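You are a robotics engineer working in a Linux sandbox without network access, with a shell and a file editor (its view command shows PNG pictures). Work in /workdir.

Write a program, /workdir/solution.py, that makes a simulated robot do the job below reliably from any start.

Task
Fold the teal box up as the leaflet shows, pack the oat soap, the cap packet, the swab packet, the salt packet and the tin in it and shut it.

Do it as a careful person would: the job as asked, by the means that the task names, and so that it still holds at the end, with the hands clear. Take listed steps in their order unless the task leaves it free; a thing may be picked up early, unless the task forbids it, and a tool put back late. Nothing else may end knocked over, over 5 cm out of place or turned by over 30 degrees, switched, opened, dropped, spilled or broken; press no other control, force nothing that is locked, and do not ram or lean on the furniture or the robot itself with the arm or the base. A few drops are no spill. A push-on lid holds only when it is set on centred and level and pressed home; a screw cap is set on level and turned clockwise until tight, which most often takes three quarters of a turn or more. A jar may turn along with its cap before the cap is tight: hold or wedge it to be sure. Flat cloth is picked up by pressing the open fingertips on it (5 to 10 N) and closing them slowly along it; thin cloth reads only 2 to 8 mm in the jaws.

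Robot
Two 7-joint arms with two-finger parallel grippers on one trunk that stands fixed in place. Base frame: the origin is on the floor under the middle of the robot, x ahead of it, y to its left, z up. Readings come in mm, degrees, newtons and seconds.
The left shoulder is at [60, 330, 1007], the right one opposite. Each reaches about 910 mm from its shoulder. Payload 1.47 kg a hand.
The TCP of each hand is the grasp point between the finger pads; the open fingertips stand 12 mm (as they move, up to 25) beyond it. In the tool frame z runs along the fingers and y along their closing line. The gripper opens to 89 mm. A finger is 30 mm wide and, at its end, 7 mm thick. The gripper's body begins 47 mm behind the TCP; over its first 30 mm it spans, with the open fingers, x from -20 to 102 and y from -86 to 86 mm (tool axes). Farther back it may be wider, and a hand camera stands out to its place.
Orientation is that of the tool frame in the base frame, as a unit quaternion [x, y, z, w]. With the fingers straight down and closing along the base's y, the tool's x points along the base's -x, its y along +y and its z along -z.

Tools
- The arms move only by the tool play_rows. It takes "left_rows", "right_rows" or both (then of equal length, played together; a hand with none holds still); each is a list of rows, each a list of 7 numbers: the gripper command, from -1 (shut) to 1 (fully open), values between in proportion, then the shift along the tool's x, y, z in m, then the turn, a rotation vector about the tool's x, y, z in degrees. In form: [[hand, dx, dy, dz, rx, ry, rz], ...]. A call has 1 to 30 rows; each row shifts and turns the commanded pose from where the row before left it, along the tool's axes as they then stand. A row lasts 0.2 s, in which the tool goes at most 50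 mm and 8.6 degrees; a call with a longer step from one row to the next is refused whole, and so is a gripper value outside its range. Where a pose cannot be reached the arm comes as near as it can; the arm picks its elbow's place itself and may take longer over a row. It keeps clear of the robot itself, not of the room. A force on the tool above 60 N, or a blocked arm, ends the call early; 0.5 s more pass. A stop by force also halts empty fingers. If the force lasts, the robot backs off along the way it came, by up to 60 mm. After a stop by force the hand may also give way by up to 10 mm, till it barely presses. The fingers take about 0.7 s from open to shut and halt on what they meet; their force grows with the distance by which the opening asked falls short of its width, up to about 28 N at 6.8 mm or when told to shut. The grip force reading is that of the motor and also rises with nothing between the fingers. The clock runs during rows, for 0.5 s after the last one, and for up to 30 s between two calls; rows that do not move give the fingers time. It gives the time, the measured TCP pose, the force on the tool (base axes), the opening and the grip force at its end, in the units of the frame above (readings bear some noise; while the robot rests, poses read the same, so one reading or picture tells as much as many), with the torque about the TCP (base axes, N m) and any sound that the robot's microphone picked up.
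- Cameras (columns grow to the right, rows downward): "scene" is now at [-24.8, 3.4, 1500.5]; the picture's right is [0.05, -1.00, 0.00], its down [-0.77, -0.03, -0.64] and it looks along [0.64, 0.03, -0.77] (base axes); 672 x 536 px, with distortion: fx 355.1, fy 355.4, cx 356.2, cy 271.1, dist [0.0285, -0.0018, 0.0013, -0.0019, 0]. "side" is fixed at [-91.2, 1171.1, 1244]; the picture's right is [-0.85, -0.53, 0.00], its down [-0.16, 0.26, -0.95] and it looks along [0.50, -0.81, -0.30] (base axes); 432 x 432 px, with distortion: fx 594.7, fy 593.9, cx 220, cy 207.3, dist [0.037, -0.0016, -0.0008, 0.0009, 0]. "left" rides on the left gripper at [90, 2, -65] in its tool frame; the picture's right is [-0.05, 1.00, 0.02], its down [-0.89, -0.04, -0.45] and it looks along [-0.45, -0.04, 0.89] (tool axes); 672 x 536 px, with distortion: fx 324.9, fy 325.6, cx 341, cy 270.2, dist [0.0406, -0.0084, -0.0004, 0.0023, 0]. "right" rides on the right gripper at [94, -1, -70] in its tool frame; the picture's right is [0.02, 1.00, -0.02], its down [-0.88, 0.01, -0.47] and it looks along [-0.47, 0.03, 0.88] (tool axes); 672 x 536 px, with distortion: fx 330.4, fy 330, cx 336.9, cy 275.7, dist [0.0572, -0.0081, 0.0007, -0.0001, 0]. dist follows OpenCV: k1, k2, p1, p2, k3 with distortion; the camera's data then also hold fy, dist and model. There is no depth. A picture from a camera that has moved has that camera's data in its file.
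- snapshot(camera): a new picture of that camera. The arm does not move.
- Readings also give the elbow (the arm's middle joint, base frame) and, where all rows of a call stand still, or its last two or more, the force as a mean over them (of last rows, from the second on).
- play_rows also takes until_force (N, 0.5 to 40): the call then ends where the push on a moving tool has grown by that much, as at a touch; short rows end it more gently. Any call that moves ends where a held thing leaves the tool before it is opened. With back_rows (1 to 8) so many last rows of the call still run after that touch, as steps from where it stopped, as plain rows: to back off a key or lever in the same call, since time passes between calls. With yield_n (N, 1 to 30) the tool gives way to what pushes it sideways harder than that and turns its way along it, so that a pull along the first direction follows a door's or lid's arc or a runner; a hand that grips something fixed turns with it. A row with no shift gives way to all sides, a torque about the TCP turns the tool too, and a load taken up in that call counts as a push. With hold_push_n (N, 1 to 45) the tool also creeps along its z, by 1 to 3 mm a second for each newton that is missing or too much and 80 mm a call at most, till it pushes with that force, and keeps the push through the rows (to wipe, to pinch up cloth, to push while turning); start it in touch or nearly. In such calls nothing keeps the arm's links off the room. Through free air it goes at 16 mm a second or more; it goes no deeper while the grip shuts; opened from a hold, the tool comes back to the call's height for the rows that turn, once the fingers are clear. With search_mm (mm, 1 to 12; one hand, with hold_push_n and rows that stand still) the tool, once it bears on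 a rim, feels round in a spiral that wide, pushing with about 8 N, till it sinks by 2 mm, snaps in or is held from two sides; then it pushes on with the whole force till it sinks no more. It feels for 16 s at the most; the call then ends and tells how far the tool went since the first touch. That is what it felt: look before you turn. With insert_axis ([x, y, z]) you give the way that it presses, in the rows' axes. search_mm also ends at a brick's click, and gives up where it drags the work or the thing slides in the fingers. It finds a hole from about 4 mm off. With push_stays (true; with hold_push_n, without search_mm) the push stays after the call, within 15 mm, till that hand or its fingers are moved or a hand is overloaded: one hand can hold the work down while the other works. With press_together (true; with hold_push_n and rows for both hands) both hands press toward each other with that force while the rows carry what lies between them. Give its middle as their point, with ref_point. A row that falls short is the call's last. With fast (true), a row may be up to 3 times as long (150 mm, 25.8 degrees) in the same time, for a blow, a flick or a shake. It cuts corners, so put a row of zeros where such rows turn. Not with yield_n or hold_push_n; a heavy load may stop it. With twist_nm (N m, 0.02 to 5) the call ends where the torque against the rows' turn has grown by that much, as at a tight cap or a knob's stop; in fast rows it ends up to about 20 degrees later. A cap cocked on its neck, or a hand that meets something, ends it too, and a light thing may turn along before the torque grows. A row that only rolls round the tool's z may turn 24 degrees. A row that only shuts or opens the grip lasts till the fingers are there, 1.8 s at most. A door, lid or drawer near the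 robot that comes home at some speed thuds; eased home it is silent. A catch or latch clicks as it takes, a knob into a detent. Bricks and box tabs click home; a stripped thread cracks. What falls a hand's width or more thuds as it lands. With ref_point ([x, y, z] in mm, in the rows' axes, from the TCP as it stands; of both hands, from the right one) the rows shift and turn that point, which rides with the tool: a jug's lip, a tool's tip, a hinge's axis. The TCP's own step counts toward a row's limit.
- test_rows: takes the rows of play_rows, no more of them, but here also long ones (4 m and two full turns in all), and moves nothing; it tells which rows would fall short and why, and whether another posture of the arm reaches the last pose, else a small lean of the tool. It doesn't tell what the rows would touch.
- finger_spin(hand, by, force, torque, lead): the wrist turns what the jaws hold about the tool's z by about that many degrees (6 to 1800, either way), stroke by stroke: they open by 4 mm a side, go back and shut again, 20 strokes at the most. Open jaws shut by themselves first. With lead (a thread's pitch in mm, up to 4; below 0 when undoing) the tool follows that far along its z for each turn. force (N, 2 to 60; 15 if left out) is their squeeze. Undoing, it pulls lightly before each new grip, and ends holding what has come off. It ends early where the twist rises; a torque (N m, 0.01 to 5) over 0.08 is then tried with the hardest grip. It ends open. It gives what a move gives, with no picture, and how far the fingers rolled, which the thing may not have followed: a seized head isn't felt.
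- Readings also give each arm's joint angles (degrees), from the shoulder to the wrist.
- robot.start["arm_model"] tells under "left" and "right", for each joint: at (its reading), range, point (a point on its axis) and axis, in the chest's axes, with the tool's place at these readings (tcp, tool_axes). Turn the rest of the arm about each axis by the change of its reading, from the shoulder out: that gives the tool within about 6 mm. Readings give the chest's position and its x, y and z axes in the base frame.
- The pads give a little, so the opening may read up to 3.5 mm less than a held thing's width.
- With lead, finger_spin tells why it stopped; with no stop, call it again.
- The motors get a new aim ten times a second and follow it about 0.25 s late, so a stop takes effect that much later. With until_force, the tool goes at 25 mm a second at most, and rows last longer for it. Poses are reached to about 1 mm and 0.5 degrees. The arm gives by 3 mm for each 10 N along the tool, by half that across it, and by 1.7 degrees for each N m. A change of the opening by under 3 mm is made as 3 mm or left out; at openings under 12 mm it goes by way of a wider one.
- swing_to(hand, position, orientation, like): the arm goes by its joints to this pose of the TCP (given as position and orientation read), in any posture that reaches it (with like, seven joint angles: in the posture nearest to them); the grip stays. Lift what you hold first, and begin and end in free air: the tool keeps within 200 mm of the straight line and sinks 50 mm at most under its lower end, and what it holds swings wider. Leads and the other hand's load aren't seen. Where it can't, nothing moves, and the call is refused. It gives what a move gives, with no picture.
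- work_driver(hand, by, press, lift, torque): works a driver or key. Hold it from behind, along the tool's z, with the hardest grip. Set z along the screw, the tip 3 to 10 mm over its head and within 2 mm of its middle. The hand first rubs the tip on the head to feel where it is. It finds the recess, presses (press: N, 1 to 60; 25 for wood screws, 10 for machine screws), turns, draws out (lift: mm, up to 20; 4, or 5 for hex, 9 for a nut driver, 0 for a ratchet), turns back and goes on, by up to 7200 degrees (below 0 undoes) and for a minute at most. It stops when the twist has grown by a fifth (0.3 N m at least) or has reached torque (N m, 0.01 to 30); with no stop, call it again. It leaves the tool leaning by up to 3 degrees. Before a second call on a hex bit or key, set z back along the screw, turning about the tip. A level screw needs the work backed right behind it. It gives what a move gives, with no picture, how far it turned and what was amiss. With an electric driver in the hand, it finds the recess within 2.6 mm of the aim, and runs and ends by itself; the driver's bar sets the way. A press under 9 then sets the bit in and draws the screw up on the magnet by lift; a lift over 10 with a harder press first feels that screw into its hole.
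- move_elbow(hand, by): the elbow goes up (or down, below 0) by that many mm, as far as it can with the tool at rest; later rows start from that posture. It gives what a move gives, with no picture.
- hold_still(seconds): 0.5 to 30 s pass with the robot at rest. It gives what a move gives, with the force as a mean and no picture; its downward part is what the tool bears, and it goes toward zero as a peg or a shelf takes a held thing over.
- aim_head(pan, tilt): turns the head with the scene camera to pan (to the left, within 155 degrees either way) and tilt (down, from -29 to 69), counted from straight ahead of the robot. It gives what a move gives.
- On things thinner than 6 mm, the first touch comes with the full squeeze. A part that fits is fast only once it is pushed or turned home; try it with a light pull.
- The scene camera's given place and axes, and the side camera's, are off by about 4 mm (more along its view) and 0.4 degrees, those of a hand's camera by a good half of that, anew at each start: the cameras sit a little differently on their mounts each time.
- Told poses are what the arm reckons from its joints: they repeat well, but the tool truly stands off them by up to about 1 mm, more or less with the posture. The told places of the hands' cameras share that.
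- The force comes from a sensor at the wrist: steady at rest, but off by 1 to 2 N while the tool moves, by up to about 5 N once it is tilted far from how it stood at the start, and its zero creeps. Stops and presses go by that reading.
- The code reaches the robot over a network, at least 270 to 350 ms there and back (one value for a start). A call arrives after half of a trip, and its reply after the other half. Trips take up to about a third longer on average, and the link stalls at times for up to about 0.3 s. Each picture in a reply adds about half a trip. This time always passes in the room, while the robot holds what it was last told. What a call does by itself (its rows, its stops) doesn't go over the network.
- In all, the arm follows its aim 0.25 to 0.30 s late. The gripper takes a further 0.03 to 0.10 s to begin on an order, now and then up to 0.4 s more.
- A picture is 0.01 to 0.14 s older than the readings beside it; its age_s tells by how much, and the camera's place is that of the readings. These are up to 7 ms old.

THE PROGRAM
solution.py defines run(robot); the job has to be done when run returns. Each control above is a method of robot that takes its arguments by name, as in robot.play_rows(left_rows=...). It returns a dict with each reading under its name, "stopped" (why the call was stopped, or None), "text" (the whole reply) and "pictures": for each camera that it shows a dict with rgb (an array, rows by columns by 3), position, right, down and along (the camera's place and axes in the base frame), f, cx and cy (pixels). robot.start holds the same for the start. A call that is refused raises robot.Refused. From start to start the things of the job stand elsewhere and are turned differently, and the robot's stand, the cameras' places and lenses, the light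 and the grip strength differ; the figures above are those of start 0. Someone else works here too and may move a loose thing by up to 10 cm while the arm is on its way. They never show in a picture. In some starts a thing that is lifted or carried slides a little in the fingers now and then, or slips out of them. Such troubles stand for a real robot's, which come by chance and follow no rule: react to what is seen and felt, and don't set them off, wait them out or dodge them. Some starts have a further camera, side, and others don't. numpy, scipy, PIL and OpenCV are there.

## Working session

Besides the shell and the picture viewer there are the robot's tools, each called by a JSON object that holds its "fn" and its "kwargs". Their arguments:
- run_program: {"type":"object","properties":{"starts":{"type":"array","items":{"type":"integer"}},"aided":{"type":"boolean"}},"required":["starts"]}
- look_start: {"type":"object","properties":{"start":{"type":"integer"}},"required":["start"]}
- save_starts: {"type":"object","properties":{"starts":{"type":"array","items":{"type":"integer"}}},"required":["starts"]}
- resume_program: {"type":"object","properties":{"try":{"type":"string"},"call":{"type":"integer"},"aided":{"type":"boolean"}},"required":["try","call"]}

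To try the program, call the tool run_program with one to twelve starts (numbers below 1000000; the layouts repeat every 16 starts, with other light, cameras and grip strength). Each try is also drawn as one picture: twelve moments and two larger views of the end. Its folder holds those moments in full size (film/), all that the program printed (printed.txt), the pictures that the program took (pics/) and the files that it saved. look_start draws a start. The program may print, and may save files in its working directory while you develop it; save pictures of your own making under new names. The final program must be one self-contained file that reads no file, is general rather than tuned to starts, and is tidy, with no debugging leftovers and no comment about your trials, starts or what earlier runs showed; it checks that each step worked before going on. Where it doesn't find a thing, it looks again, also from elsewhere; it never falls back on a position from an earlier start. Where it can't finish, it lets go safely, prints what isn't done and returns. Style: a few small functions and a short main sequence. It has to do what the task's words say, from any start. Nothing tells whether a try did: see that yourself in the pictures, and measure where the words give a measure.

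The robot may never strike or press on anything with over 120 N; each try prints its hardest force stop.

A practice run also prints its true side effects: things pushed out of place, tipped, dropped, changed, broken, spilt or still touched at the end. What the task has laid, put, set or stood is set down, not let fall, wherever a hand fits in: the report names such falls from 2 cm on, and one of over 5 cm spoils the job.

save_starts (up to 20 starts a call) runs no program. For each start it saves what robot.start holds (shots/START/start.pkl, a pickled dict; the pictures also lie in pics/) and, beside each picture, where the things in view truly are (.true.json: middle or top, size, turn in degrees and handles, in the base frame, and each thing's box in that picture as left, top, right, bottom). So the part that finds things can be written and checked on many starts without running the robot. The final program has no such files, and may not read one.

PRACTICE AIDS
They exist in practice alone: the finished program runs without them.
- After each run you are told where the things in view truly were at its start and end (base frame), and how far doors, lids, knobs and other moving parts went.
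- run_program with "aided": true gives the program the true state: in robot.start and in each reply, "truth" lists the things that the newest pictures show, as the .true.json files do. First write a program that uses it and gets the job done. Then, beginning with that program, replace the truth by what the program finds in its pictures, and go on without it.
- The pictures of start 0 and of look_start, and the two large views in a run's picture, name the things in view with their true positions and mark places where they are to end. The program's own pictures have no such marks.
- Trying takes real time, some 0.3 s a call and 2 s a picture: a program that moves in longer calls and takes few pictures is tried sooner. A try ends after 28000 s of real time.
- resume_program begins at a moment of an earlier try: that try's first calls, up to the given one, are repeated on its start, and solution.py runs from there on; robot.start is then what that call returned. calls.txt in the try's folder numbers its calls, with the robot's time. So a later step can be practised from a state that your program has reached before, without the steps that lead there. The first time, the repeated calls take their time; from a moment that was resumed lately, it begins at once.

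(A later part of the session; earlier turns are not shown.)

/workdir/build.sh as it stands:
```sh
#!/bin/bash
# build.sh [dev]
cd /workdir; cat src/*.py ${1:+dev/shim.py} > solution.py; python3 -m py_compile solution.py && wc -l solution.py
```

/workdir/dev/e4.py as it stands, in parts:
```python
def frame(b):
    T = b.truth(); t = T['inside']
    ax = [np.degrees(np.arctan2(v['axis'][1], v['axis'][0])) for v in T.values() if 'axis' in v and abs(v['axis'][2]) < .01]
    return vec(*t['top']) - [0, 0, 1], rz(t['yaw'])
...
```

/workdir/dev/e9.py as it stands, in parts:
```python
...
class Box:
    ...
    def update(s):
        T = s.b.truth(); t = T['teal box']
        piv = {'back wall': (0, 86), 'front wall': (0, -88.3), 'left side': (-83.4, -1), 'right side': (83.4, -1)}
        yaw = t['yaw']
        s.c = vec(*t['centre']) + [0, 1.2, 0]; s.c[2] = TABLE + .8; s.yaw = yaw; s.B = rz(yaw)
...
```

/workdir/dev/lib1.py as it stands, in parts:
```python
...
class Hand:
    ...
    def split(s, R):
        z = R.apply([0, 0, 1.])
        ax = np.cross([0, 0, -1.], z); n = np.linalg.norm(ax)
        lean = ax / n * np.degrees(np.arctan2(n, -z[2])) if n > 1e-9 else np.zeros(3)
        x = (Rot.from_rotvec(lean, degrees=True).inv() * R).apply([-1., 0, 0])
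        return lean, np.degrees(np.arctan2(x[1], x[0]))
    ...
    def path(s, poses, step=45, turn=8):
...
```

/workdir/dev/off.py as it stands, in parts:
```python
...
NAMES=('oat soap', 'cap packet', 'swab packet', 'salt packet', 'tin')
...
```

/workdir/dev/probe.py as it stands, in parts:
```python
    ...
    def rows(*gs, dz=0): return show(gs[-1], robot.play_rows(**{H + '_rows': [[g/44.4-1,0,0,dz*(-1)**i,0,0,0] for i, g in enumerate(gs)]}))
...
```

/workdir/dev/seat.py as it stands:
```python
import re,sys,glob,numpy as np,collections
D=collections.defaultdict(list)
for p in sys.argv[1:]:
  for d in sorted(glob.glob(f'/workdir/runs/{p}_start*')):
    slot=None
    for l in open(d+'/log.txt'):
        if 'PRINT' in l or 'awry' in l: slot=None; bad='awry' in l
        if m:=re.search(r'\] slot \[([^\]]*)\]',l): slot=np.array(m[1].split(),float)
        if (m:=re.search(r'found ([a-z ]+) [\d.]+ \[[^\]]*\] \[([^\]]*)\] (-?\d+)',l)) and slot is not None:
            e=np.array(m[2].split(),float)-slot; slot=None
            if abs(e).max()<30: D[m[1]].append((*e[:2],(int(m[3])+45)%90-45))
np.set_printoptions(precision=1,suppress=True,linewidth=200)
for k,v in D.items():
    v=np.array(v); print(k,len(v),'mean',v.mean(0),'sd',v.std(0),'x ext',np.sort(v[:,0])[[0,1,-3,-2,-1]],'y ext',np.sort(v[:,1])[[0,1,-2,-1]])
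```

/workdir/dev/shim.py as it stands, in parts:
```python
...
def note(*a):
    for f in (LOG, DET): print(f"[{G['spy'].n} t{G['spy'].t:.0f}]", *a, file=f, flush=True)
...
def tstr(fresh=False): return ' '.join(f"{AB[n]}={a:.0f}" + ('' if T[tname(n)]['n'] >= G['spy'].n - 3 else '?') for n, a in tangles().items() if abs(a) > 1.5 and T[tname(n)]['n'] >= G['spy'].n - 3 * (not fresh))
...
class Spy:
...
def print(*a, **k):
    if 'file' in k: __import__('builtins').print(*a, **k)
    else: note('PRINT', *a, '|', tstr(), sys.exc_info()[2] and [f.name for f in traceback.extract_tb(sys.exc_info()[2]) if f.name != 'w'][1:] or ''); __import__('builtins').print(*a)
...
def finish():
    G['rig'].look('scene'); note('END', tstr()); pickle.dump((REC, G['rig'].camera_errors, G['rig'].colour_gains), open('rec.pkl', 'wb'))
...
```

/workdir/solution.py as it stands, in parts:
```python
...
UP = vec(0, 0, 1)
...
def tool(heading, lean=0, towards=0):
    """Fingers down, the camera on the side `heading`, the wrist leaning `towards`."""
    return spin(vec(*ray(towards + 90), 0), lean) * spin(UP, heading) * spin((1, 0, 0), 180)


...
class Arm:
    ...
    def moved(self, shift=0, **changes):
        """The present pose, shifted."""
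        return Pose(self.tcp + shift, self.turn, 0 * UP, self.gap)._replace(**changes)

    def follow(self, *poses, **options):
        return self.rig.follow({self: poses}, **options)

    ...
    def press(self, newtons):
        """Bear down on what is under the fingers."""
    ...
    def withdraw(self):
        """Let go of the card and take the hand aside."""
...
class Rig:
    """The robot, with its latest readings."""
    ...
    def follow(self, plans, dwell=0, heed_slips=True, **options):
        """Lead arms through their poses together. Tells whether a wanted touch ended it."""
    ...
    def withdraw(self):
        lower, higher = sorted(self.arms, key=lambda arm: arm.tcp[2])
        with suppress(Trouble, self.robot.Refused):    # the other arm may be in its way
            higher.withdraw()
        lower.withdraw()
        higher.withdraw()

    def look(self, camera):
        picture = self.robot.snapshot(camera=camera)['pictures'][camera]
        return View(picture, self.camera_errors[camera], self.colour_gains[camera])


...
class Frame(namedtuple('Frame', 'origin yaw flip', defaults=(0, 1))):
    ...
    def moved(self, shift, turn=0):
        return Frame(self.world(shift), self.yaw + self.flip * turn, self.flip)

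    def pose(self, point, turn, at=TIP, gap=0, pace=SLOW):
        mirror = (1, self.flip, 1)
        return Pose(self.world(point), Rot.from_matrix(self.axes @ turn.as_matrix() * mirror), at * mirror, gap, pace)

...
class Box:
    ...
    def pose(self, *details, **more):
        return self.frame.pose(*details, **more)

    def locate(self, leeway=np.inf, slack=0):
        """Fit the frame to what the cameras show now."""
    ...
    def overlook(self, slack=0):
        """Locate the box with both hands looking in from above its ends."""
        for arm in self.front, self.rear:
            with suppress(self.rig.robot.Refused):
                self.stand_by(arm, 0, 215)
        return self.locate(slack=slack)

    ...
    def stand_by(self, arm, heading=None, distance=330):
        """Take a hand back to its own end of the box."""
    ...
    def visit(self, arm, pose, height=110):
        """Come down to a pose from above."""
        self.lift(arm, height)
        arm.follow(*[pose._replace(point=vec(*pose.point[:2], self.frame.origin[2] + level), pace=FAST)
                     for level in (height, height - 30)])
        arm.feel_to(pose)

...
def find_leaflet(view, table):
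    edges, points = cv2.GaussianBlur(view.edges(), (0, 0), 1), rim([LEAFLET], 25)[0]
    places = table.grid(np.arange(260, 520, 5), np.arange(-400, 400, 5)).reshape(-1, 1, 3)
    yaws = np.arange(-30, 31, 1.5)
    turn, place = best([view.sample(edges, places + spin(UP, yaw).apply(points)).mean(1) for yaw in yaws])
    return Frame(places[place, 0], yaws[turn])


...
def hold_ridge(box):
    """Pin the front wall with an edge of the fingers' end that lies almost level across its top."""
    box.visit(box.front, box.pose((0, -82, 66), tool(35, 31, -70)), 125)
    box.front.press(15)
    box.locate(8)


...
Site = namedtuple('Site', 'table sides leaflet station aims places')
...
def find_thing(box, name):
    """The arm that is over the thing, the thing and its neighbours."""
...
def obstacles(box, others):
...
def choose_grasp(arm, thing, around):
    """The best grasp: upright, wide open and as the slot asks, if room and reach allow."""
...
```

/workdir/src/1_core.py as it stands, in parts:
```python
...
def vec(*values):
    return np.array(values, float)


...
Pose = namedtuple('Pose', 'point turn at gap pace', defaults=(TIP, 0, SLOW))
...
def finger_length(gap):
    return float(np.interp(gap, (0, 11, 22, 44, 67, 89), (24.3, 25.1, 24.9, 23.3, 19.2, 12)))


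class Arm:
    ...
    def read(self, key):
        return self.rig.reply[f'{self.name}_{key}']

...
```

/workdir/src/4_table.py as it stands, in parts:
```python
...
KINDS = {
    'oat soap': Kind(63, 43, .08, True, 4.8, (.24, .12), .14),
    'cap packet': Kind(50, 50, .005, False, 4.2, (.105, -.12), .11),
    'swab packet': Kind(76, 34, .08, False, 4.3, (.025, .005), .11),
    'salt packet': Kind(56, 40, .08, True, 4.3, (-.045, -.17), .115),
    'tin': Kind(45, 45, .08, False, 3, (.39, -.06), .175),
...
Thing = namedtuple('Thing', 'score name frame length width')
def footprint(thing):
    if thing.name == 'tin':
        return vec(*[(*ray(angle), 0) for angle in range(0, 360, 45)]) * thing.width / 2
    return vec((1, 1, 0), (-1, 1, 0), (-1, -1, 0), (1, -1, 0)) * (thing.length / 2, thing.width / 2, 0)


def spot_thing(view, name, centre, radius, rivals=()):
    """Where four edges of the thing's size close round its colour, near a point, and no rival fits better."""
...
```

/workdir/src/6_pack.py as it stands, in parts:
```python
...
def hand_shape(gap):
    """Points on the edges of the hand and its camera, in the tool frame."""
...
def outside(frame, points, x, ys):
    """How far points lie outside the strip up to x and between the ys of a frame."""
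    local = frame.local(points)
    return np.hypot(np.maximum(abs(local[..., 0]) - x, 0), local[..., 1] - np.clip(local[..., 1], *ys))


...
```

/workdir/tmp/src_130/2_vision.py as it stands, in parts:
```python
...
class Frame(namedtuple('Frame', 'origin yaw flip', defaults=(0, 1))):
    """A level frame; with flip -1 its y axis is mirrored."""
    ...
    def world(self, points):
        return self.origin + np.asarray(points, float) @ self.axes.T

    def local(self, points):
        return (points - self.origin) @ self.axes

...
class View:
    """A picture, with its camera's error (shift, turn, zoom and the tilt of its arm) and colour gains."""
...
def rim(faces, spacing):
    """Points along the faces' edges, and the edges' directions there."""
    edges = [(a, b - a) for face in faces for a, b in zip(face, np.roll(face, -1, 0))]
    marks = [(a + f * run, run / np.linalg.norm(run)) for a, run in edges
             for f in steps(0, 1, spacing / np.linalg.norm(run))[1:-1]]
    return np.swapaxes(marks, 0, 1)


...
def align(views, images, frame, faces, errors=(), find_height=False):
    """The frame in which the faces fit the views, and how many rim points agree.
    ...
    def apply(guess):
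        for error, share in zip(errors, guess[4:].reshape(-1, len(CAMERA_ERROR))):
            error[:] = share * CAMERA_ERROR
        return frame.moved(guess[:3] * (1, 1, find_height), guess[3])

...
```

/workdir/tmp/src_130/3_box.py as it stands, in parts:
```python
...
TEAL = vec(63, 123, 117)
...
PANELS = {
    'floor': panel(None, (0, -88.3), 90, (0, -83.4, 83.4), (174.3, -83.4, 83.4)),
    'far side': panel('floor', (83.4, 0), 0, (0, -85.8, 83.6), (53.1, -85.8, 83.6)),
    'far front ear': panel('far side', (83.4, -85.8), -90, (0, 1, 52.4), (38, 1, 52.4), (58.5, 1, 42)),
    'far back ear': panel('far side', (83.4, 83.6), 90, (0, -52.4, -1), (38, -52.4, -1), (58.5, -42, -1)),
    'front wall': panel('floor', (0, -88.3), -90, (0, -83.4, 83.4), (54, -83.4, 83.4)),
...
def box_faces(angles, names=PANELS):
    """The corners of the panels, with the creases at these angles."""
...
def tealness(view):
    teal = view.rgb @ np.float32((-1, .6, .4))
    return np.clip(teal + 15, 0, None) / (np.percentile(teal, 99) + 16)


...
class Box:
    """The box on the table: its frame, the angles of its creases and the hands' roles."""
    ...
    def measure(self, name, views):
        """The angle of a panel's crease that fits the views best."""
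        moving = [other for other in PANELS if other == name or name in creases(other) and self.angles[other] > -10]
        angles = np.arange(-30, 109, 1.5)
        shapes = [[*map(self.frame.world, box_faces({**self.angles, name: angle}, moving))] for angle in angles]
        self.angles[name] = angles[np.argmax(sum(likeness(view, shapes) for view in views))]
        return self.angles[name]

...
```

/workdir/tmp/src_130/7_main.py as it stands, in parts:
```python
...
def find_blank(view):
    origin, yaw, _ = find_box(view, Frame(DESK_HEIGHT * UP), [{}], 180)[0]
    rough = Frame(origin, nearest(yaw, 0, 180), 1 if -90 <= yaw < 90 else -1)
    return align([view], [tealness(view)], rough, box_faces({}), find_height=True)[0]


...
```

```bash
cd /workdir && cat > tmp/r54.py <<'E'
exec(open('/workdir/dev/off.py').read())
d='runs/131_start5054/pics'
E={c:np.zeros(9) for c in ('left','right','scene')}; GA={c:np.ones(3) for c in E}
def V(f):
    p=json.load(open(f'{d}/{f}.json')); p['rgb']=cv2.imread(f'{d}/{f}.png')[...,::-1]; p['position']=vec(*p['position']); c=f.split('_')[1]
    return View(p,E[c],GA[c])
blank=find_blank(V('009_scene')); blank.origin[2]=739
every=[V(f) for f in ('031_scene','011_left','015_left','020_right','023_right')]
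blank=align(every,[*map(tealness,every)],blank,box_faces({}),E.values())[0]
for v in every: v.gains[:]=(TEAL/np.median(v.rgb[tealness(v)>.5],0))**.6
print(blank,E)
A=dict.fromkeys(PANELS,90); A.update({'back wall':32,'lid':0,'flap':50,'far wing':97,'near wing':97})
fr=Frame(vec(404,-117,739),-4,1)
class R_: arms=(0,1)
b=Box(R_,None,fr); b.angles=A
vs=[V(f) for f in ('534_scene','535_left','536_right')]
b.frame=align(vs,[*map(tealness,vs)],b.frame,box_faces(A))[0]; print(b.measure('back wall',vs))
for n in (579,614,648,682,729,763,798,832,867,901,935,990,1024,1059,1094,1129,1165,1200,1255,1290,1445):
    v=V(f'{n}_right'); t=spot_thing(v,'oat soap',vec(352,-140,738.2),70)
    vs=[V(f'{n+i+1}_{c}') for i,c in enumerate(('scene','left','right'))]
    b.frame=align(vs,[*map(tealness,vs)],b.frame,box_faces(b.angles))[0]
    print(n,'box',b.frame.origin,round(b.frame.yaw,1),'soap',t.frame.origin,t.frame.yaw,round(t.width,1),'seat',b.frame.local(t.frame.origin),'jut',outside(b.frame,t.frame.world(footprint(t)),76,(-77,88)).max().round(1))
E
python3 tmp/r54.py; sed -n '556,600p' runs/131_start5054/calls.txt | tr '\n' ';'
```

```text
Frame(origin=array([ 543.3, -124.6,  739. ]), yaw=np.float64(2.5393097014997497), flip=1) {'left': array([ 0.4, -1.1, -0.2,  0.4,  0.1, -0. , -0. ,  0.1, -0. ]), 'right': array([-0.9,  0.6, -3.6,  0.3, -0.1,  0. ,  0. , -0. , -0.1]), 'scene': array([-1.4, -1.6,  1.1,  0. , -0.2,  0. , -0. , -0.1,  0. ])}
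0.0
579 box [ 402.7 -118.6  739. ] -4.8 soap [ 348.2 -137.6  738.2] 84 46.0 seat [-52.7 -23.5  -0.8] jut 0.4
614 box [ 403.1 -118.6  739. ] -4.9 soap [ 348.2 -137.6  738.2] 84 46.0 seat [-53.  -23.6  -0.8] jut 0.7
648 box [ 403.4 -118.6  739. ] -4.9 soap [ 349.2 -137.7  738.2] 84 46.0 seat [-52.4 -23.6  -0.8] jut 0.1
682 box [ 403.6 -117.7  739. ] -4.9 soap [ 349.2 -137.7  738.2] 84 46.0 seat [-52.4 -24.5  -0.8] jut 0.1
729 box [ 403.6 -118.   739. ] -4.9 soap [ 349.2 -137.7  738.2] 84 46.0 seat [-52.4 -24.3  -0.8] jut 0.0
763 box [ 403.7 -117.5  739. ] -5.0 soap [ 349.1 -138.7  738.2] 84 46.0 seat [-52.5 -25.8  -0.8] jut 0.2
798 box [ 403.8 -117.5  739. ] -5.0 soap [ 350.1 -138.8  738.2] 84 46.0 seat [-51.6 -25.9  -0.8] jut 0.0
832 box [ 403.  -117.5  739. ] -5.2 soap [ 350.1 -138.8  738.2] 84 46.0 seat [-50.7 -26.1  -0.8] jut 0.0
867 box [ 404.2 -117.3  739. ] -4.9 soap [ 350.1 -138.8  738.2] 84 46.0 seat [-52.  -26.   -0.8] jut 0.0
901 box [ 404.1 -117.2  739. ] -5.0 soap [ 350.1 -138.8  738.2] 84 46.0 seat [-51.9 -26.2  -0.8] jut 0.0
935 box [ 404.2 -117.   739. ] -4.9 soap [ 350.1 -138.8  738.2] 84 46.0 seat [-52.1 -26.3  -0.8] jut 0.0
990 box [ 404.5 -116.9  739. ] -4.9 soap [ 351.1 -138.9  738.2] 84 46.0 seat [-51.3 -26.5  -0.8] jut 0.0
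1024 box [ 404.1 -117.   739. ] -4.9 soap [ 351.1 -138.9  738.2] 84 46.0 seat [-50.9 -26.4  -0.8] jut 0.0
1059 box [ 404.4 -117.1  739. ] -4.9 soap [ 351.1 -138.9  738.2] 84 46.0 seat [-51.2 -26.3  -0.8] jut 0.0
1094 box [ 404.6 -117.2  739. ] -4.9 soap [ 351.1 -138.9  738.2] 84 46.0 seat [-51.4 -26.2  -0.8] jut 0.0
1129 box [ 404.8 -116.6  739. ] -4.8 soap [ 351.1 -138.9  738.2] 84 46.0 seat [-51.6 -26.7  -0.8] jut 0.0
1165 box [ 404.  -116.5  739. ] -5.1 soap [ 351.1 -138.9  738.2] 84 46.0 seat [-50.7 -27.   -0.8] jut 0.0
1200 box [ 404.7 -116.7  739. ] -4.9 soap [ 351.1 -138.9  738.2] 84 46.0 seat [-51.6 -26.7  -0.8] jut 0.0
1255 box [ 404.7 -116.7  739. ] -4.8 soap [ 351.1 -138.9  738.2] 84 46.0 seat [-51.5 -26.6  -0.8] jut 0.0
1290 box [ 404.6 -116.6  739. ] -4.9 soap [ 352.1 -139.   738.2] 84 46.0 seat [-50.4 -26.8  -0.8] jut 0.0
1445 box [ 403.  -116.8  739. ] -4.2 soap [ 351.  -139.9  738.2] 84 46.0 seat [-50.2 -26.9  -0.8] jut 0.0
556 1140.5 s play_rows;557 1142.3 s play_rows;558 1144.5 s play_rows;559 1146.7 s swing_to;560 1148.0 s hold_still;561 1149.8 s play_rows;562 1151.6 s play_rows;563 1154.0 s play_rows;564 1157.1 s swing_to;565 1158.3 s hold_still;566 1162.4 s swing_to;567 1163.7 s hold_still;568 1165.3 s play_rows;569 1165.6 s snapshot;570 1167.1 s snapshot;571 1167.6 s snapshot;572 1168.0 s snapshot;573 1170.5 s swing_to;574 1171.8 s hold_still;575 1175.4 s swing_to;576 1176.7 s hold_still;577 1181.3 s play_rows;578 1183.3 s play_rows;579 1184.6 s play_rows;580 1185.8 s play_rows;581 1187.1 s play_rows;582 1187.3 s snapshot;583 1187.8 s snapshot;584 1188.2 s snapshot;585 1193.0 s play_rows;586 1194.5 s play_rows;587 1197.4 s play_rows;588 1198.4 s play_rows;589 1200.6 s play_rows;590 1201.6 s play_rows;591 1203.6 s play_rows;592 1205.9 s play_rows;593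 1208.0 s swing_to;594 1209.3 s hold_still;595 1211.1 s play_rows;596 1212.9 s play_rows;597 1215.3 s play_rows;598 1218.2 s swing_to;599 1219.5 s hold_still;600 1223.6 s swing_to;
```

```bash
cd /workdir && cat > tmp/mk54.py <<'E'
import subprocess,sys
subprocess.run(['/workdir/build.sh','dev'])
code=open(sys.argv[1]).read()
open('/workdir/solution.py','a').write('''
def run(robot):
    G['spy'] = robot = Spy(robot); robot.n = 572; G['rig'] = rig = Rig(robot)
    for k, v in {'left': [0.4,-1.1,-0.2,0.4,0.1,0,0,0.1,0], 'right': [-0.9,0.6,-3.6,0.3,-0.1,0,0,0,-0.1], 'scene': [-1.4,-1.6,1.1,0,-0.2,0,0,-0.1,0]}.items(): rig.camera_errors[k][:] = v
    table = Frame(vec(303, -21, 738.2), -4)
    places = {'oat soap': vec(350,-138,738.2), 'cap packet': vec(542,-470,738.2), 'swab packet': vec(804,201,738.2), 'salt packet': vec(411,380,738.2), 'tin': vec(400,-520,738.2)}
    G['box'] = box = Box(rig, Site(table, (-640, 640), find_leaflet(rig.look('scene'), table), Frame(vec(404,-118,739), -4, 1), {}, places), Frame(vec(402.7,-118.6,739), -4.8, 1))
    box.angles = dict.fromkeys(PANELS, 90); box.angles.update({'back wall': 32, 'lid': 0, 'flap': 50, 'far wing': 97, 'near wing': 97})
    def soap(): 
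        rig.look('scene'); t = T['teal box']; note('SOAP', Frame(vec(*t['centre']), t['yaw']).local(vec(*T['oat soap']['centre'])), T['oat soap']['size'], t['centre'])
    for arm in rig.arms:
        if arm.gap < 15: arm.gap = 0
    try:
'''+''.join('        '+l+'\n' for l in code.strip().split('\n'))+'''    except Exception: note(traceback.format_exc()[-700:], tstr())
    finish()
''')
E
cat > tmp/c.py <<'E'
box.measure('back wall', box.overlook(np.inf))
soap()
arm, thing, others = find_thing(box, 'oat soap'); box.locate(slack=.15)
g = choose_grasp(arm, thing, obstacles(box, others)); note('grasp', g.cost, g.room, g.width, g.pose.at, g.pose.gap, thing.length, thing.width)
seat = Frame(box.frame.local(thing.frame.origin))
arm, inward = box.rear, np.clip(-seat.origin / 2, -16, 16) * (1, 1, 0)
box.stand_by(box.front); box.stand_by(arm); hold_ridge(box)
box.visit(arm, box.pose(np.clip(seat.origin, -62, 62) + 62 * UP, tool(0)))
arm.follow(arm.moved(-55 * UP), until_force=2)
arm.press(5)
for _ in range(4): arm.follow(arm.moved(box.frame.axes @ inward / 4, pace=3)); rig.look(arm.name); soap()
box.rig.withdraw(); soap()
E
python3 tmp/mk54.py tmp/c.py; grep -l nudge runs/*/detail.txt
```

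```text
1529 solution.py
runs/074_start202/detail.txt
runs/076_start216/detail.txt
runs/093_start418/detail.txt
```

{"fn": "resume_program", "kwargs": {"try": "131_start5054", "call": 572, "aided": true}}

```text
start 5054: the program ran to its end; ended at 1258 s after 60 calls; force stops 0; side effects: none; picture: runs/132_start5054/film.png
truly, at the start (base frame, mm): teal box middle [544.0, -126.0, 739.0], turned 3.0 degrees; oat soap middle [416.0, -421.0, 748.0], turned 135.0 degrees; teal box inside top [544.0, -125.0, 740.0], turned 3.0 degrees; cap packet middle [542.0, -418.0, 747.0], turned 0.0 degrees; swab packet middle [804.0, 201.0, 748.0], turned -177.0 degrees; salt packet middle [411.0, 268.0, 748.0], turned 91.0 degrees; tin middle [647.0, -289.0, 749.0], turned -101.0 degrees; teal box left front ear middle [439.0, -245.0, 739.0], turned to -0.0 degrees (shut 90.0, open 0.0); teal box left lid wing middle [432.0, 97.0, 739.0], turned to 0.0 degrees (shut 90.0, open 0.0); teal box left back ear middle [429.0, -18.0, 739.0], turned to 0.0 degrees (shut 90.0, open 0.0); teal box inner wall middle [552.0, -299.0, 739.0], turned to 0.0 degrees (shut 90.0, open 0.0); teal box wall top middle [551.0, -270.0, 739.0], turned to 0.0 degrees (shut 90.0, open 0.0); teal box front wall middle [549.0, -240.0, 739.0], turned to -0.0 degrees (shut 90.0, open 0.0); teal box lid middle [534.0, 98.0, 739.0], turned to 0.0 degrees (shut 90.0, open 0.0); teal box back wall middle [539.0, -12.0, 739.0], turned to -0.0 degrees (shut 90.0, open 0.0); teal box left side middle [434.0, -131.0, 739.0], turned to -0.0 degrees (shut 90.0, open 0.0)
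truly, at the end (base frame, mm): teal box middle [404.0, -119.0, 739.0], turned -5.0 degrees; oat soap middle [350.0, -137.0, 750.0], turned -96.0 degrees; teal box inside top [404.0, -118.0, 740.0], turned -5.0 degrees; cap packet middle [506.0, -528.0, 747.0], turned 0.0 degrees; swab packet middle [804.0, 201.0, 748.0], turned -177.0 degrees; salt packet middle [416.0, 356.0, 748.0], turned 90.0 degrees; tin middle [380.0, -575.0, 748.0], turned -100.0 degrees
truly, parts that move: teal box left front ear turns from 90 (shut) to 0 (open) degrees: -0 at the start, -38.4 to 163.6 on the way, 89.6 at the end; teal box left lid wing turns from 90 (shut) to 0 (open) degrees: 0 at the start, 0 to 159.8 on the way, 93.5 at the end; teal box left back ear turns from 90 (shut) to 0 (open) degrees: 0 at the start, -38.3 to 157.8 on the way, 90 at the end; teal box inner wall turns from 90 (shut) to 0 (open) degrees: 0 at the start, 0 to 105.5 on the way, 91.5 at the end; teal box wall top turns from 90 (shut) to 0 (open) degrees: 0 at the start, 0 to 98.3 on the way, 87.8 at the end; teal box front wall turns from 90 (shut) to 0 (open) degrees: -0 at the start, -0 to 90.8 on the way, 89.5 at the end; teal box lid turns from 90 (shut) to 0 (open) degrees: 0 at the start, -1.5 to 9.4 on the way, -1.3 at the end; teal box back wall turns from 90 (shut) to 0 (open) degrees: -0 at the start, -0.1 to 31 on the way, 29.4 at the end
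```

```bash
cd /workdir && cp tmp/solution_130.py solution.py; cut -c1-210 runs/132_start5054/detail.txt | sed 's/q\[[^]]*\]//; s/fS=.*FL=[0-9]*//' ; for r in 074_start202 076_start216 093_start418; do echo == $r; grep -E "nudge|found" runs/$r/detail.txt | grep -B1 -A1 nudge | sed 's/q\[.*//' | cut -c1-150| head -14; done
```

```text
575 t1177 stand_by/settle R [ 0. -140. 240.4] F[-0.7 -0.6 0.6] g89  fS=90 fFE=90 fBE=86 FW=90 WT=88 IW=92 nS=89 nFE=90 nBE=90 (array([1.3, 0.9, 0. ]), -0.2, 0)
577 t1181 stand_by/settle L [ -0.5 290.7 240.5] F[ 0.2 -0.6 0.5] g16  fFE=90 FW=90 WT=88 IW=92 fW=93 FL=50 nFE=90 nW=94 (array([1.3, 0.9, 0. ]), -0.2, 0)
[581 t1182] locate 0.23 874 [0.2 1.4] -0.3 err [ 1.1 -0.5  0. ] 0.1 0
[581 t1182] measure back wall 28.5 | fFE=90 FW=90 WT=88 IW=92 fW=93 FL=50 nFE=90 nW=94
[582 t1182] SOAP [-52.2 -22.6  11. ] [65.0, 44.0, 20.0] [404.0, -119.0, 739.0]
583 t1188 park/settle L [-133.6 669.2 311.3] F[ 0.1 -0.2 0. ] g16  fS=90 fFE=90 fBE=86 FW=90 WT=88 IW=92 nS=89 nFE=90 nBE=90 (array([ 1.1, -0.5,  0. ]), 0.1, 0)
585 t1192 look_down_at/settle R [-81.2 1.5 276. ] F[-0.9 -0.9 0.5] g89  fBE=86 FW=90 WT=88 IW=92 BW=30 nS=89 nFE=90 nBE=90 nW=94 (array([ 1.1, -0.5,  0. ]), 0.1, 0)
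587 t1194 find_thing/look_down_at R [-81.3 1.6 276. ] F[-0.5 -0.9 0.3] g89  fBE=86 FW=90 WT=88 IW=92 BW=30 nS=89 nFE=90 nBE=90 nW=94 (array([ 1.1, -0.5,  0. ]), 0.1, 0)
[588 t1194] found oat soap 1.0 [ -1.   -0.9 -11.8] [-52.  -25.4  -0.8] 89
[591 t1194] locate 0.0 677 [ 2.1 -1.4] 0.1 err [-0.9  0.9  0. ] 0.0 0
[591 t1194] grasp 77.29636774638082 4.814322256003819 67.41000000000003 [ 0.   0.  13.1] 80.41000000000003 67.41000000000003 46.01000000000001
592 t1199 stand_by/settle R [ -0.6 -255. 240.3] F[-0.3 -0.8 0.5] g89  fS=90 fFE=90 fBE=86 FW=90 WT=88 IW=92 nS=89 nFE=90 nBE=90 (array([-0.9,  0.9,  0. ]), 0.0, 0)
594 t1204 stand_by/settle L [ -0. 405. 240.2] F[ 0.4 -0.5 0.3] g16  fFE=90 FW=90 WT=88 IW=92 fW=93 FL=50 nFE=90 nW=94 (array([-0.9,  0.9,  0. ]), 0.0, 0)
596 t1210 hold_ridge/visit R [ 0.8 -82.4 94. ] F[-0.7 -0.9 0.4] g0   nS=89 nFE=90 (array([-0.9,  0.9,  0. ]), 0.0, 0)
597 t1212 visit/feel_to R [ 1. -82.7 65.3] F[-0.6 -0.9 0.5] g0   nS=89 nFE=90 (array([-0.9,  0.9,  0. ]), 0.0, 0)
598 t1214 press/bear R [ -1.3 -83.3 59.7] F[-0.6 -1. 0.6] g0   nS=89 nFE=90 (array([-0.9,  0.9,  0. ]), 0.0, 0)
599 t1215 press/bear R [ -2.1 -83.8 57. ] F[-0.4 0.7 6.3] g0   nS=89 nFE=90 nBE=90 (array([-0.9,  0.9,  0. ]), 0.0, 0)
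600 t1216 press/bear R [ -2.1 -83.8 56.7] F[-0.9 -0.5 12.9] g0   nS=89 nFE=90 nBE=90 (array([-0.9,  0.9,  0. ]), 0.0, 0)
[603 t1216] locate 0.0 701 [-0.9  0.2] -0.1 err [-0.   0.7  0. ] 0.2 0
604 t1222 visit L [-52. -24.4 81.5] F[ 0. -0.4 0.5] g0  fS=90 fFE=90 FW=90 WT=88 IW=92 BW=30 nS=89 nFE=90 nBE=90 (array([-0. ,  0.7,  0. ]), 0.2, 0)
605 t1223 visit/feel_to L [-52.7 -24.6 62.9] F[-0.2 -0.4 0.6] g0  fS=90 fFE=90 FW=90 WT=88 IW=92 BW=30 nS=89 nFE=90 nBE=90 (array([-0. ,  0.7,  0. ]), 0.2, 0)
606 t1226  L [-52. -25.6 21. ] F[0.4 0.1 1.1] g0  fS=90 fFE=90 FW=90 WT=88 IW=92 BW=30 nS=89 nFE=90 nBE=90 (array([-0. ,  0.7,  0. ]), 0.2, 0)
607 t1227 press/bear L [-52. -25.5 20.9] F[ 0.4 -0.8 3.7] g0  fS=90 fFE=90 FW=90 WT=88 IW=92 BW=30 nS=89 nFE=90 nBE=90 (array([-0. ,  0.7,  0. ]), 0.2, 0)
608 t1228 press/bear L [-52. -25.5 20.9] F[ 1. -0.5 5.3] g0  fS=90 fFE=90 FW=90 WT=88 IW=92 BW=30 nS=89 nFE=90 nBE=90 (array([-0. ,  0.7,  0. ]), 0.2, 0)
609 t1230  L [-50.6 -24.4 21.1] F[-2.3 -1.4 5.4] g0  fS=90 fFE=90 FW=90 WT=88 IW=92 BW=30 nS=89 nFE=90 nBE=90 (array([-0. ,  0.7,  0. ]), 0.2, 0)
[611 t1230] SOAP [-52.2 -22.6  11. ] [65.0, 44.0, 20.0] [404.0, -119.0, 739.0]
612 t1232  L [-46.4 -20.5 21. ] F[-2.5 -1.5 6.5] g0  fS=90 fFE=90 FW=90 WT=88 IW=92 BW=29 nS=89 nFE=90 nBE=90 (array([-0. ,  0.7,  0. ]), 0.2, 0)
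[614 t1232] SOAP [-52.2 -22.6  11. ] [65.0, 44.0, 20.0] [404.0, -119.0, 739.0]
615 t1234  L [-42.3 -17.8 20.8] F[-2.5 -2.4 6.7] g0  fS=90 fFE=90 FW=90 WT=88 IW=92 BW=29 nS=89 nFE=90 nBE=90 (array([-0. ,  0.7,  0. ]), 0.2, 0)
[617 t1234] SOAP [-52.2 -22.6  11. ] [65.0, 44.0, 20.0] [404.0, -119.0, 739.0]
618 t1236  L [-37.2 -13.9 20.8] F[-3. -1.9 7.4] g0  fS=90 fFE=90 FW=90 WT=88 IW=92 BW=29 nS=89 nFE=90 nBE=90 (array([-0. ,  0.7,  0. ]), 0.2, 0)
[620 t1236] SOAP [-52.2 -22.6  11. ] [65.0, 44.0, 20.0] [404.0, -119.0, 739.0]
621 t1238 withdraw/withdraw R [ -0.9 -84.6 57.6] F[-1.9 -1.2 1.6] g0  fS=90 fFE=90 FW=90 WT=88 IW=92 BW=29 nS=89 nFE=90 nBE=90 (array([-0. ,  0.7,  0. ]), 0.2, 0)
622 t1240 withdraw/withdraw R [ -0.3 -84.6 58.4] F[-0.2 -0.1 3.1] g16  fS=90 fFE=90 FW=90 WT=88 IW=92 BW=29 nS=89 nFE=90 nBE=90 (array([-0. ,  0.7,  0. ]), 0.2, 0)
623 t1242 withdraw/rise R [ 0.1 -85.1 260.2] F[-0.9 -0.6 0.3] g16  fS=90 fFE=90 FW=90 WT=88 IW=92 BW=29 nS=89 nFE=90 nBE=90 (array([-0. ,  0.7,  0. ]), 0.2, 0)
624 t1244 park/settle R [ -34. -446.7 311.3] F[-0.2 -0.7 0.2] g16  fS=90 fFE=90 FW=90 WT=88 IW=92 BW=29 nS=89 nFE=90 nBE=90 (array([-0. ,  0.7,  0. ]), 0.2, 0)
626 t1247 withdraw/withdraw L [-39.4 -17. 22.7] F[ 0.2 -0.2 0.2] g0  fS=90 fFE=90 FW=90 WT=88 IW=92 BW=29 nS=89 nFE=90 nBE=90 (array([-0. ,  0.7,  0. ]), 0.2, 0)
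627 t1249 withdraw/withdraw L [-39.3 -16.9 22.6] F[ 0.2 -0.1 0.3] g16  fS=90 fFE=90 FW=90 WT=88 IW=92 BW=29 nS=89 nFE=90 nBE=90 (array([-0. ,  0.7,  0. ]), 0.2, 0)
628 t1252 withdraw/rise L [-39.8 -16.2 261.2] F[ 0.5 -0.5 -0.1] g16  fS=90 fFE=90 fBE=86 FW=90 WT=88 IW=92 nS=89 nFE=90 nBE=90 (array([-0. ,  0.7,  0. ]), 0.2, 0)
629 t1255 park/settle L [-134.1 669. 310.5] F[ 0. -0.4 0.5] g16   (array([-0. ,  0.7,  0. ]), 0.2, 0)
[631 t1257] SOAP [-52.2 -22.6  11. ] [65.0, 44.0, 20.0] [404.0, -119.0, 739.0]
[632 t1257] END 
== 074_start202
[505 t1092] found cap packet 0.97 [  1.1   0.4 -10.5] [50.4 40.8 -0.8] -69
521 t1120 nudge/visit L [54.8 42.1 80.6] F[-0.5 -0.1 -0.8] g0 
523 t1124 pack/nudge L [55.1 42.6 18.9] F[-0.4 0.2 -0.5] g0 
526 t1129 pack/nudge L [41.6 29.4 18.8] F[1.9 1.9 4.6] g0 
527 t1130 nudge/withdraw R [ -3.6 -94. 49.7] F[-1.4 -1. 0.2] g0 
528 t1132 nudge/withdraw R [ -3.7 -93.8 50.4] F[-0.5 -1.3 1.8] g16 
532 t1140 nudge/withdraw L [40.9 28.8 19. ] F[-0.5 0. 1.4] g0 
533 t1142 nudge/withdraw L [40.7 27.3 19.5] F[-0.2 -1.7 2.5] g16 
[540 t1156] found cap packet 0.98 [  0.4   0.3 -10.5] [38.5 35.1 -0.8] -69
== 076_start216
[605 t1297] found oat soap 0.91 [-12.8  -0.5 -11.1] [-58.1 -29.1  -0.8] -88
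622 t1325 nudge/visit L [-61.6 -29.5 80.7] F[ 0. -0.1 0.9] g0 
624 t1330 pack/nudge L [-62. -29.5 19.2] F[-0.3 -0.2 1. ] g0 
626 t1334 pack/nudge L [-47.3 -16.1 19. ] F[-2. -1. 5.3] g0 
627 t1335 nudge/withdraw R [ -6.2 -90.4 51.4] F[ 0.3 1. -0.3] g0 
628 t1337 nudge/withdraw R [ -6.3 -90.4 51.4] F[ 0.3 1. -0.3] g16 
632 t1345 nudge/withdraw L [-47. -16.5 19.8] F[ 0.2 -0.6 1. ] g0 
633 t1347 nudge/withdraw L [-47. -16.5 20. ] F[ 0.3 -0.4 2. ] g16 
[640 t1360] found oat soap 0.86 [-11.8  -1.5 -11.1] [-46.2 -15.1  -0.8] -88
657 t1390 nudge/visit L [-63.2 -27.6 81.8] F[ 0.4 -0.7 0.5] g0 
659 t1395 pack/nudge L [-63.6 -27.8 19.3] F[-0.1 -0.2 1.5] g0 
661 t1398 pack/nudge L [-48.1 -15.3 19.1] F[-1.3 -1.6 3.5] g0 
662 t1399 nudge/withdraw R [ 1.3 -90.9 50.9] F[ 0.3 1.1 -0.4] g0 
663 t1401 nudge/withdraw R [ 1.3 -90.9 50.9] F[ 0.4 1.1 -0.4] g16 
== 093_start418
[644 t1363] found oat soap 1.0 [ -0.2  -0.5 -11.1] [-51.5 -22.   -0.8] -93
661 t1395 nudge/visit L [-53.8 -23.1 79.7] F[-1.5 0.5 0. ] g0 
663 t1400 pack/nudge L [-52.8 -20.8 20.5] F[-0.1 0.2 0.7] g0 
666 t1404 pack/nudge L [-38.1 -11.2 20.3] F[-1.3 -0.4 4.9] g0 
[680 t1432] found oat soap 1.0 [ -0.4   0.4 -11.1] [-35.1 -20.8  -0.8] -89
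```

```bash
cd /workdir && python3 dev/seat.py '0[789]?' '1[012]?' 2>&1 | tail -8; cat > tmp/room.py <<'E'
exec(open('/workdir/dev/off.py').read())
A=dict.fromkeys(PANELS,90); A.update({'back wall':30,'lid':0,'flap':50,'far wing':97,'near wing':97})
walls=rim(box_faces(A),5)[0]; walls=walls[walls[:,2]>5]; K=KDTree(walls)
for L in (63,65.1,67.4,69.6):
  for y in (-22,-25,-28):
    out=[]
    for play,aside,height in ((22,0,4),(13,0,10),(13,8,10),(13,-8,10),(10,0,10),(13,0,12),(9,0,4)):
        pose=Pose(vec(-52,y,-.8+height+6),tool(0),vec(aside,0,finger_length(L)-6),min(L+play,89))
        tcp=pose.point-pose.turn.apply(pose.at)
        swept=np.vstack([hand_shape(pose.gap)-r*UP for r in range(0,280,40)]+[hand_shape(L-8),hand_shape(L-26)])
        d,i=K.query(tcp+pose.turn.apply(swept)); j=d.argmin()
        out.append(f'{(play,aside,height)} {d[j]:.1f}')
        if (play,aside,height)==(13,0,10): w=(swept[j],walls[i[j]])
    print(L,y,*out,*w)
E
python3 tmp/room.py
```

```text
Traceback (most recent call last):
  File "/workdir/dev/seat.py", line 6, in <module>
    for l in open(d+'/log.txt'):
             ~~~~^^^^^^^^^^^^^^
FileNotFoundError: [Errno 2] No such file or directory: '/workdir/runs/095_start5001/log.txt'
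63 -22 (22, 0, 4) 2.3 (13, 0, 10) 5.3 (13, 8, 10) 5.3 (13, -8, 10) 5.6 (10, 0, 10) 5.9 (13, 0, 12) 7.3 (9, 0, 4) 1.7 [ 15.  60. -30.] [-36.5 -83.4  54. ]
63 -25 (22, 0, 4) 1.4 (13, 0, 10) 5.4 (13, 8, 10) 5.4 (13, -8, 10) 5.7 (10, 0, 10) 5.1 (13, 0, 12) 6.2 (9, 0, 4) 1.1 [ 15.  60. -30.] [-36.5 -83.4  54. ]
63 -28 (22, 0, 4) 2.2 (13, 0, 10) 4.9 (13, 8, 10) 4.9 (13, -8, 10) 5.1 (10, 0, 10) 5.4 (13, 0, 12) 3.5 (9, 0, 4) 2.3 [ 15.   52.5 -21. ] [-36.5 -83.4  54. ]
65.1 -22 (22, 0, 4) 1.8 (13, 0, 10) 4.8 (13, 8, 10) 4.8 (13, -8, 10) 5.1 (10, 0, 10) 5.1 (13, 0, 12) 6.8 (9, 0, 4) 0.9 [ 15.  61. -30.] [-36.5 -83.4  54. ]
65.1 -25 (22, 0, 4) 0.9 (13, 0, 10) 5.3 (13, 8, 10) 5.3 (13, -8, 10) 5.3 (10, 0, 10) 4.9 (13, 0, 12) 5.4 (9, 0, 4) 0.9 [ 15.  61. -30.] [-36.5 -88.3  54. ]
65.1 -28 (22, 0, 4) 1.9 (13, 0, 10) 4.5 (13, 8, 10) 4.7 (13, -8, 10) 4.8 (10, 0, 10) 4.8 (13, 0, 12) 3.0 (9, 0, 4) 1.8 [ 15.   53.5 -21. ] [-37.2 -85.8  48.2]
67.4 -22 (22, 0, 4) 1.8 (13, 0, 10) 4.3 (13, 8, 10) 4.3 (13, -8, 10) 4.7 (10, 0, 10) 4.4 (13, 0, 12) 6.3 (9, 0, 4) 1.0 [ 15.  62. -30.] [-36.5 -83.4  54. ]
67.4 -25 (22, 0, 4) 1.4 (13, 0, 10) 4.5 (13, 8, 10) 4.5 (13, -8, 10) 4.5 (10, 0, 10) 4.8 (13, 0, 12) 4.6 (9, 0, 4) 1.4 [ 15.  62. -30.] [-36.5 -88.3  54. ]
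67.4 -28 (22, 0, 4) 0.9 (13, 0, 10) 3.3 (13, 8, 10) 4.5 (13, -8, 10) 4.0 (10, 0, 10) 4.3 (13, 0, 12) 2.9 (9, 0, 4) 0.9 [ 15.   54.7 -21. ] [-37.2 -85.8  48.2]
69.6 -22 (22, 0, 4) 1.0 (13, 0, 10) 4.0 (13, 8, 10) 3.9 (13, -8, 10) 4.3 (10, 0, 10) 3.6 (13, 0, 12) 5.8 (9, 0, 4) 1.0 [ 15.   63.1 -30. ] [-36.5 -83.4  54. ]
69.6 -25 (22, 0, 4) 1.6 (13, 0, 10) 3.6 (13, 8, 10) 3.6 (13, -8, 10) 3.6 (10, 0, 10) 3.9 (13, 0, 12) 4.3 (9, 0, 4) 2.3 [ 15.   63.1 -30. ] [-36.5 -88.3  54. ]
69.6 -28 (22, 0, 4) 0.7 (13, 0, 10) 2.0 (13, 8, 10) 4.2 (13, -8, 10) 3.6 (10, 0, 10) 3.5 (13, 0, 12) 3.1 (9, 0, 4) 0.7 [ 15.   55.8 -21. ] [-37.2 -85.8  48.2]
```

```bash
cd /workdir && sed -i "s/    slot=None\n    for l/X/; s/^    for l in open(d+'\/log.txt'):/    for l in (open(d+'\/log.txt') if glob.glob(d+'\/log.txt') else []):/" dev/seat.py && python3 dev/seat.py '0[89]?' '1[012]?'; python3 - <<'E'
import glob
# how often did the plain runs nudge?  (a nudge adds about 35 calls and a second locate)
import os
for d in sorted(glob.glob('/workdir/runs/*_start50*')):
    if os.path.exists(d+'/log.txt') or not os.path.exists(d+'/calls.txt'): continue
    n=sum(1 for _ in open(d+'/calls.txt'))
    print(d[-13:].replace('_start',':'),n,end=' | ')
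E
```

```text
cap packet 86 mean [-1.3  0.4  0.6] sd [1.8 1.8 1.3] x ext [-5.2 -4.7  2.3  2.3  3.2] y ext [-3.1 -2.3  5.6  7.6]
tin 85 mean [ 1.1  1.  -5.8] sd [ 2.2  1.5 30.3] x ext [-3.2 -2.4  5.9  6.2  6.4] y ext [-3.7 -3.   3.8  4. ]
swab packet 85 mean [1.2 0.5 0.1] sd [2.  1.5 1. ] x ext [-3.1 -2.2  5.3  5.6  8.4] y ext [-3.3 -3.1  4.6  4.6]
oat soap 83 mean [-0.  -0.6  0.4] sd [1.6 1.7 1. ] x ext [-4.6 -2.9  3.6  3.6  4.7] y ext [-6.  -4.8  2.8  5. ]
salt packet 81 mean [-0.3 -0.3 -0.1] sd [1.7 1.4 1.2] x ext [-4.6 -4.   3.2  4.4  4.9] y ext [-4.8 -3.9  2.5  3.4]
095:5001 751 | 095:5002 693 | 095:5003 1520 | 095:5004 715 | 095:5005 794 | 095:5006 707 | 095:5007 725 | 095:5008 699 | 103:5009 618 | 103:5010 817 | 103:5011 746 | 103:5012 713 | 103:5013 785 | 103:5014 711 | 103:5015 757 | 103:5016 766 | 121:5017 729 | 121:5018 707 | 121:5019 728 | 121:5020 776 | 121:5021 720 | 121:5022 720 | 121:5023 695 | 121:5024 709 | 122:5025 670 | 122:5026 718 | 122:5027 722 | 122:5028 753 | 122:5029 792 | 122:5030 701 | 122:5031 719 | 122:5032 734 | 123:5025 54 | 124:5025 570 | 125:5025 715 | 125:5033 738 | 125:5034 833 | 125:5035 681 | 125:5036 733 | 125:5037 763 | 125:5038 727 | 125:5039 699 | 126:5035 56 | 127:5035 565 | 128:5035 564 | 129:5035 63 | 130:5035 677 | 130:5040 716 | 130:5041 720 | 130:5042 793 | 130:5043 767 | 130:5044 774 | 130:5045 764 | 130:5046 741 | 131:5047 733 | 131:5048 701 | 131:5049 758 | 131:5050 709 | 131:5051 768 | 131:5052 830 | 131:5053 762 | 131:5054 1475 | 
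```

```bash
cd /workdir && cat > tmp/room2.py <<'E'
exec(open('/workdir/dev/off.py').read())
A=dict.fromkeys(PANELS,90); A.update({'back wall':30,'lid':0,'flap':50,'far wing':97,'near wing':97})
walls=rim(box_faces(A),5)[0]; walls=walls[walls[:,2]>5]
class Arm_:
    turn=tool(0)
    def stretch(s,*a): return 0
    def can_turn_to(s,p): return True
rng=np.random.default_rng(0); rows=[]
while len(rows)<700:
    name=rng.choice(NAMES[:4]); k=KINDS[name]; s=rng.uniform(.95,1.07)
    t=Thing(1,name,Frame(vec(*rng.uniform(-70,70,2),-.8),rng.choice([rng.uniform(-90,90),rng.normal(0,5),rng.normal(90,5)])),k.length*s,k.width*s)
    c=t.frame.world(footprint(t)); F=Frame(0*UP)
    if outside(F,c,82.6,(-82.6,83)).max()>0 or outside(F,c,76,(-77,88)).max()==0: continue
    g=choose_grasp(Arm_(),t,walls); p=g.pose; tcp=p.point-p.turn.apply(p.at)
    tips=tcp+p.turn.apply([(x,sy*(p.gap/2+d),finger_length(p.gap)) for x in (-15,15) for sy in (-1,1) for d in (0,7)])
    mids=tcp+p.turn.apply([(0,sy*(p.gap/2+3),finger_length(p.gap)) for sy in (-1,1)])
    rows.append((g.room,outside(F,tips,82.6,(-82.6,200)).max()>0,outside(F,mids,86,(-91,200)).max()>0,g.awry))
R=np.array(rows)
for a,b in ((0,2),(2,3),(3,3.5),(3.5,4),(4,5),(5,6),(6,99)):
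    m=(R[:,0]>=a)&(R[:,0]<b); print(a,b,m.sum(),'tip on/over wall',R[m,1].sum(),'finger outside',R[m,2].sum())
E
python3 tmp/room2.py
```

```text
0 2 0 tip on/over wall 0.0 finger outside 0.0
2 3 3 tip on/over wall 3.0 finger outside 2.0
3 3.5 14 tip on/over wall 10.0 finger outside 2.0
3.5 4 32 tip on/over wall 26.0 finger outside 13.0
4 5 118 tip on/over wall 84.0 finger outside 55.0
5 6 116 tip on/over wall 83.0 finger outside 70.0
6 99 417 tip on/over wall 17.0 finger outside 12.0
```

```bash
cd /workdir; cat runs/130_start5043/printed.txt; grep -v -E "(play_rows|snapshot|swing_to|hold_still)$" runs/130_start5043/calls.txt | head; ls runs/130_start5043/film; ls runs/130_start5043/pics | grep png | sort -n | sed 's/.png//; s/_left/L/; s/_right/R/; s/_scene/S/' | tr '\n' ' '; echo; ls runs/130_start5040/pics | grep png | sort -n | sed 's/.png//; s/_left/L/; s/_right/R/; s/_scene/S/' | tr '\n' ' '
```

```text
A step went wrong: stopped in row 7 (right hand): the force on the tool passed its limit at 60 N (the readings are from after the stop); the commanded pose is now the measured one.
The box is folded, packed and shut.
6 12.4 s aim_head
00_0s.png
01_96s.png
02_202s.png
03_409s.png
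04_637s.png
05_742s.png
06_1064s.png
07_1212s.png
08_1372s.png
09_1506s.png
10_1535s.png
11_1644s.png
000L 000R 000S 000_side 009S 012L 015L 020R 023R 031S 032S 037R 040R 057R 065L 068L 084L 091R 094R 109R 116L 123R 126R 141R 147S 148L 149R 157S 158R 180S 181R 187R 189R 197S 198L 199R 214S 215L 216R 223S 224R 248S 249R 254R 256R 265R 267R 275R 277R 287S 288L 295L 297L 305L 307L 322S 327S 328L 329R 330S 331L 332R 337S 338L 339R 353S 354L 355R 360S 361L 367L 369L 375L 377L 387S 388R 406S 407R 412R 414R 427R 429R 442R 444R 455S 456L 479S 480L 485L 487L 496S 497L 520S 521L 526L 528L 536S 537L 557S 558L 562L 564L 572S 573L 574R 579S 580L 581R 589S 590L 591R 611S 612L 613R 619R 621R 634R 635S 636L 637R 643L 645L 661R 662S 663L 664R 668R 670R 683R 684S 685L 686R 692L 694L 710R 711S 712L 713R 717R 719R 733R 734S 735L 736R 740R 741S 742L 743R 747R 748S 749L 750R 754R 755S 756L 757R 761R 762S 763L 764R 768R 769S 770L 771R 776S 777L 778R 807S 808L 809R 
000L 000R 000S 000_side 009S 011L 014L 019R 022R 030S 031S 035L 043R 046R 062R 070L 073L 089L 096R 101R 103R 119R 125S 126L 127R 135S 136R 159S 160R 166R 168R 177S 178L 179R 194S 195L 196R 204S 205R 227S 228R 233R 235R 244R 247R 254R 256R 266S 267L 274L 276L 284L 286L 293L 295L 301L 303L 313S 314R 334S 335R 340R 342R 354R 356R 377R 379R 392S 393L 414S 415L 420L 422L 431S 432L 455S 456L 461L 463L 472S 473L 491S 492L 496L 498L 506S 507L 508R 513S 514L 515R 523S 524L 525R 545S 546L 547R 553L 555L 572R 573S 574L 575R 579R 581R 595R 596S 597L 598R 604L 606L 622R 623S 624L 625R 629R 631R 644R 646R 660R 661S 662L 663R 667R 669R 683R 684S 685L 686R 690R 691S 692L 693R 697R 698S 699L 700R 704R 705S 706L 707R 711R 712S 713L 714R 718R 719S 720L 721R 726S 727L 728R 757S 758L 759R 
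```

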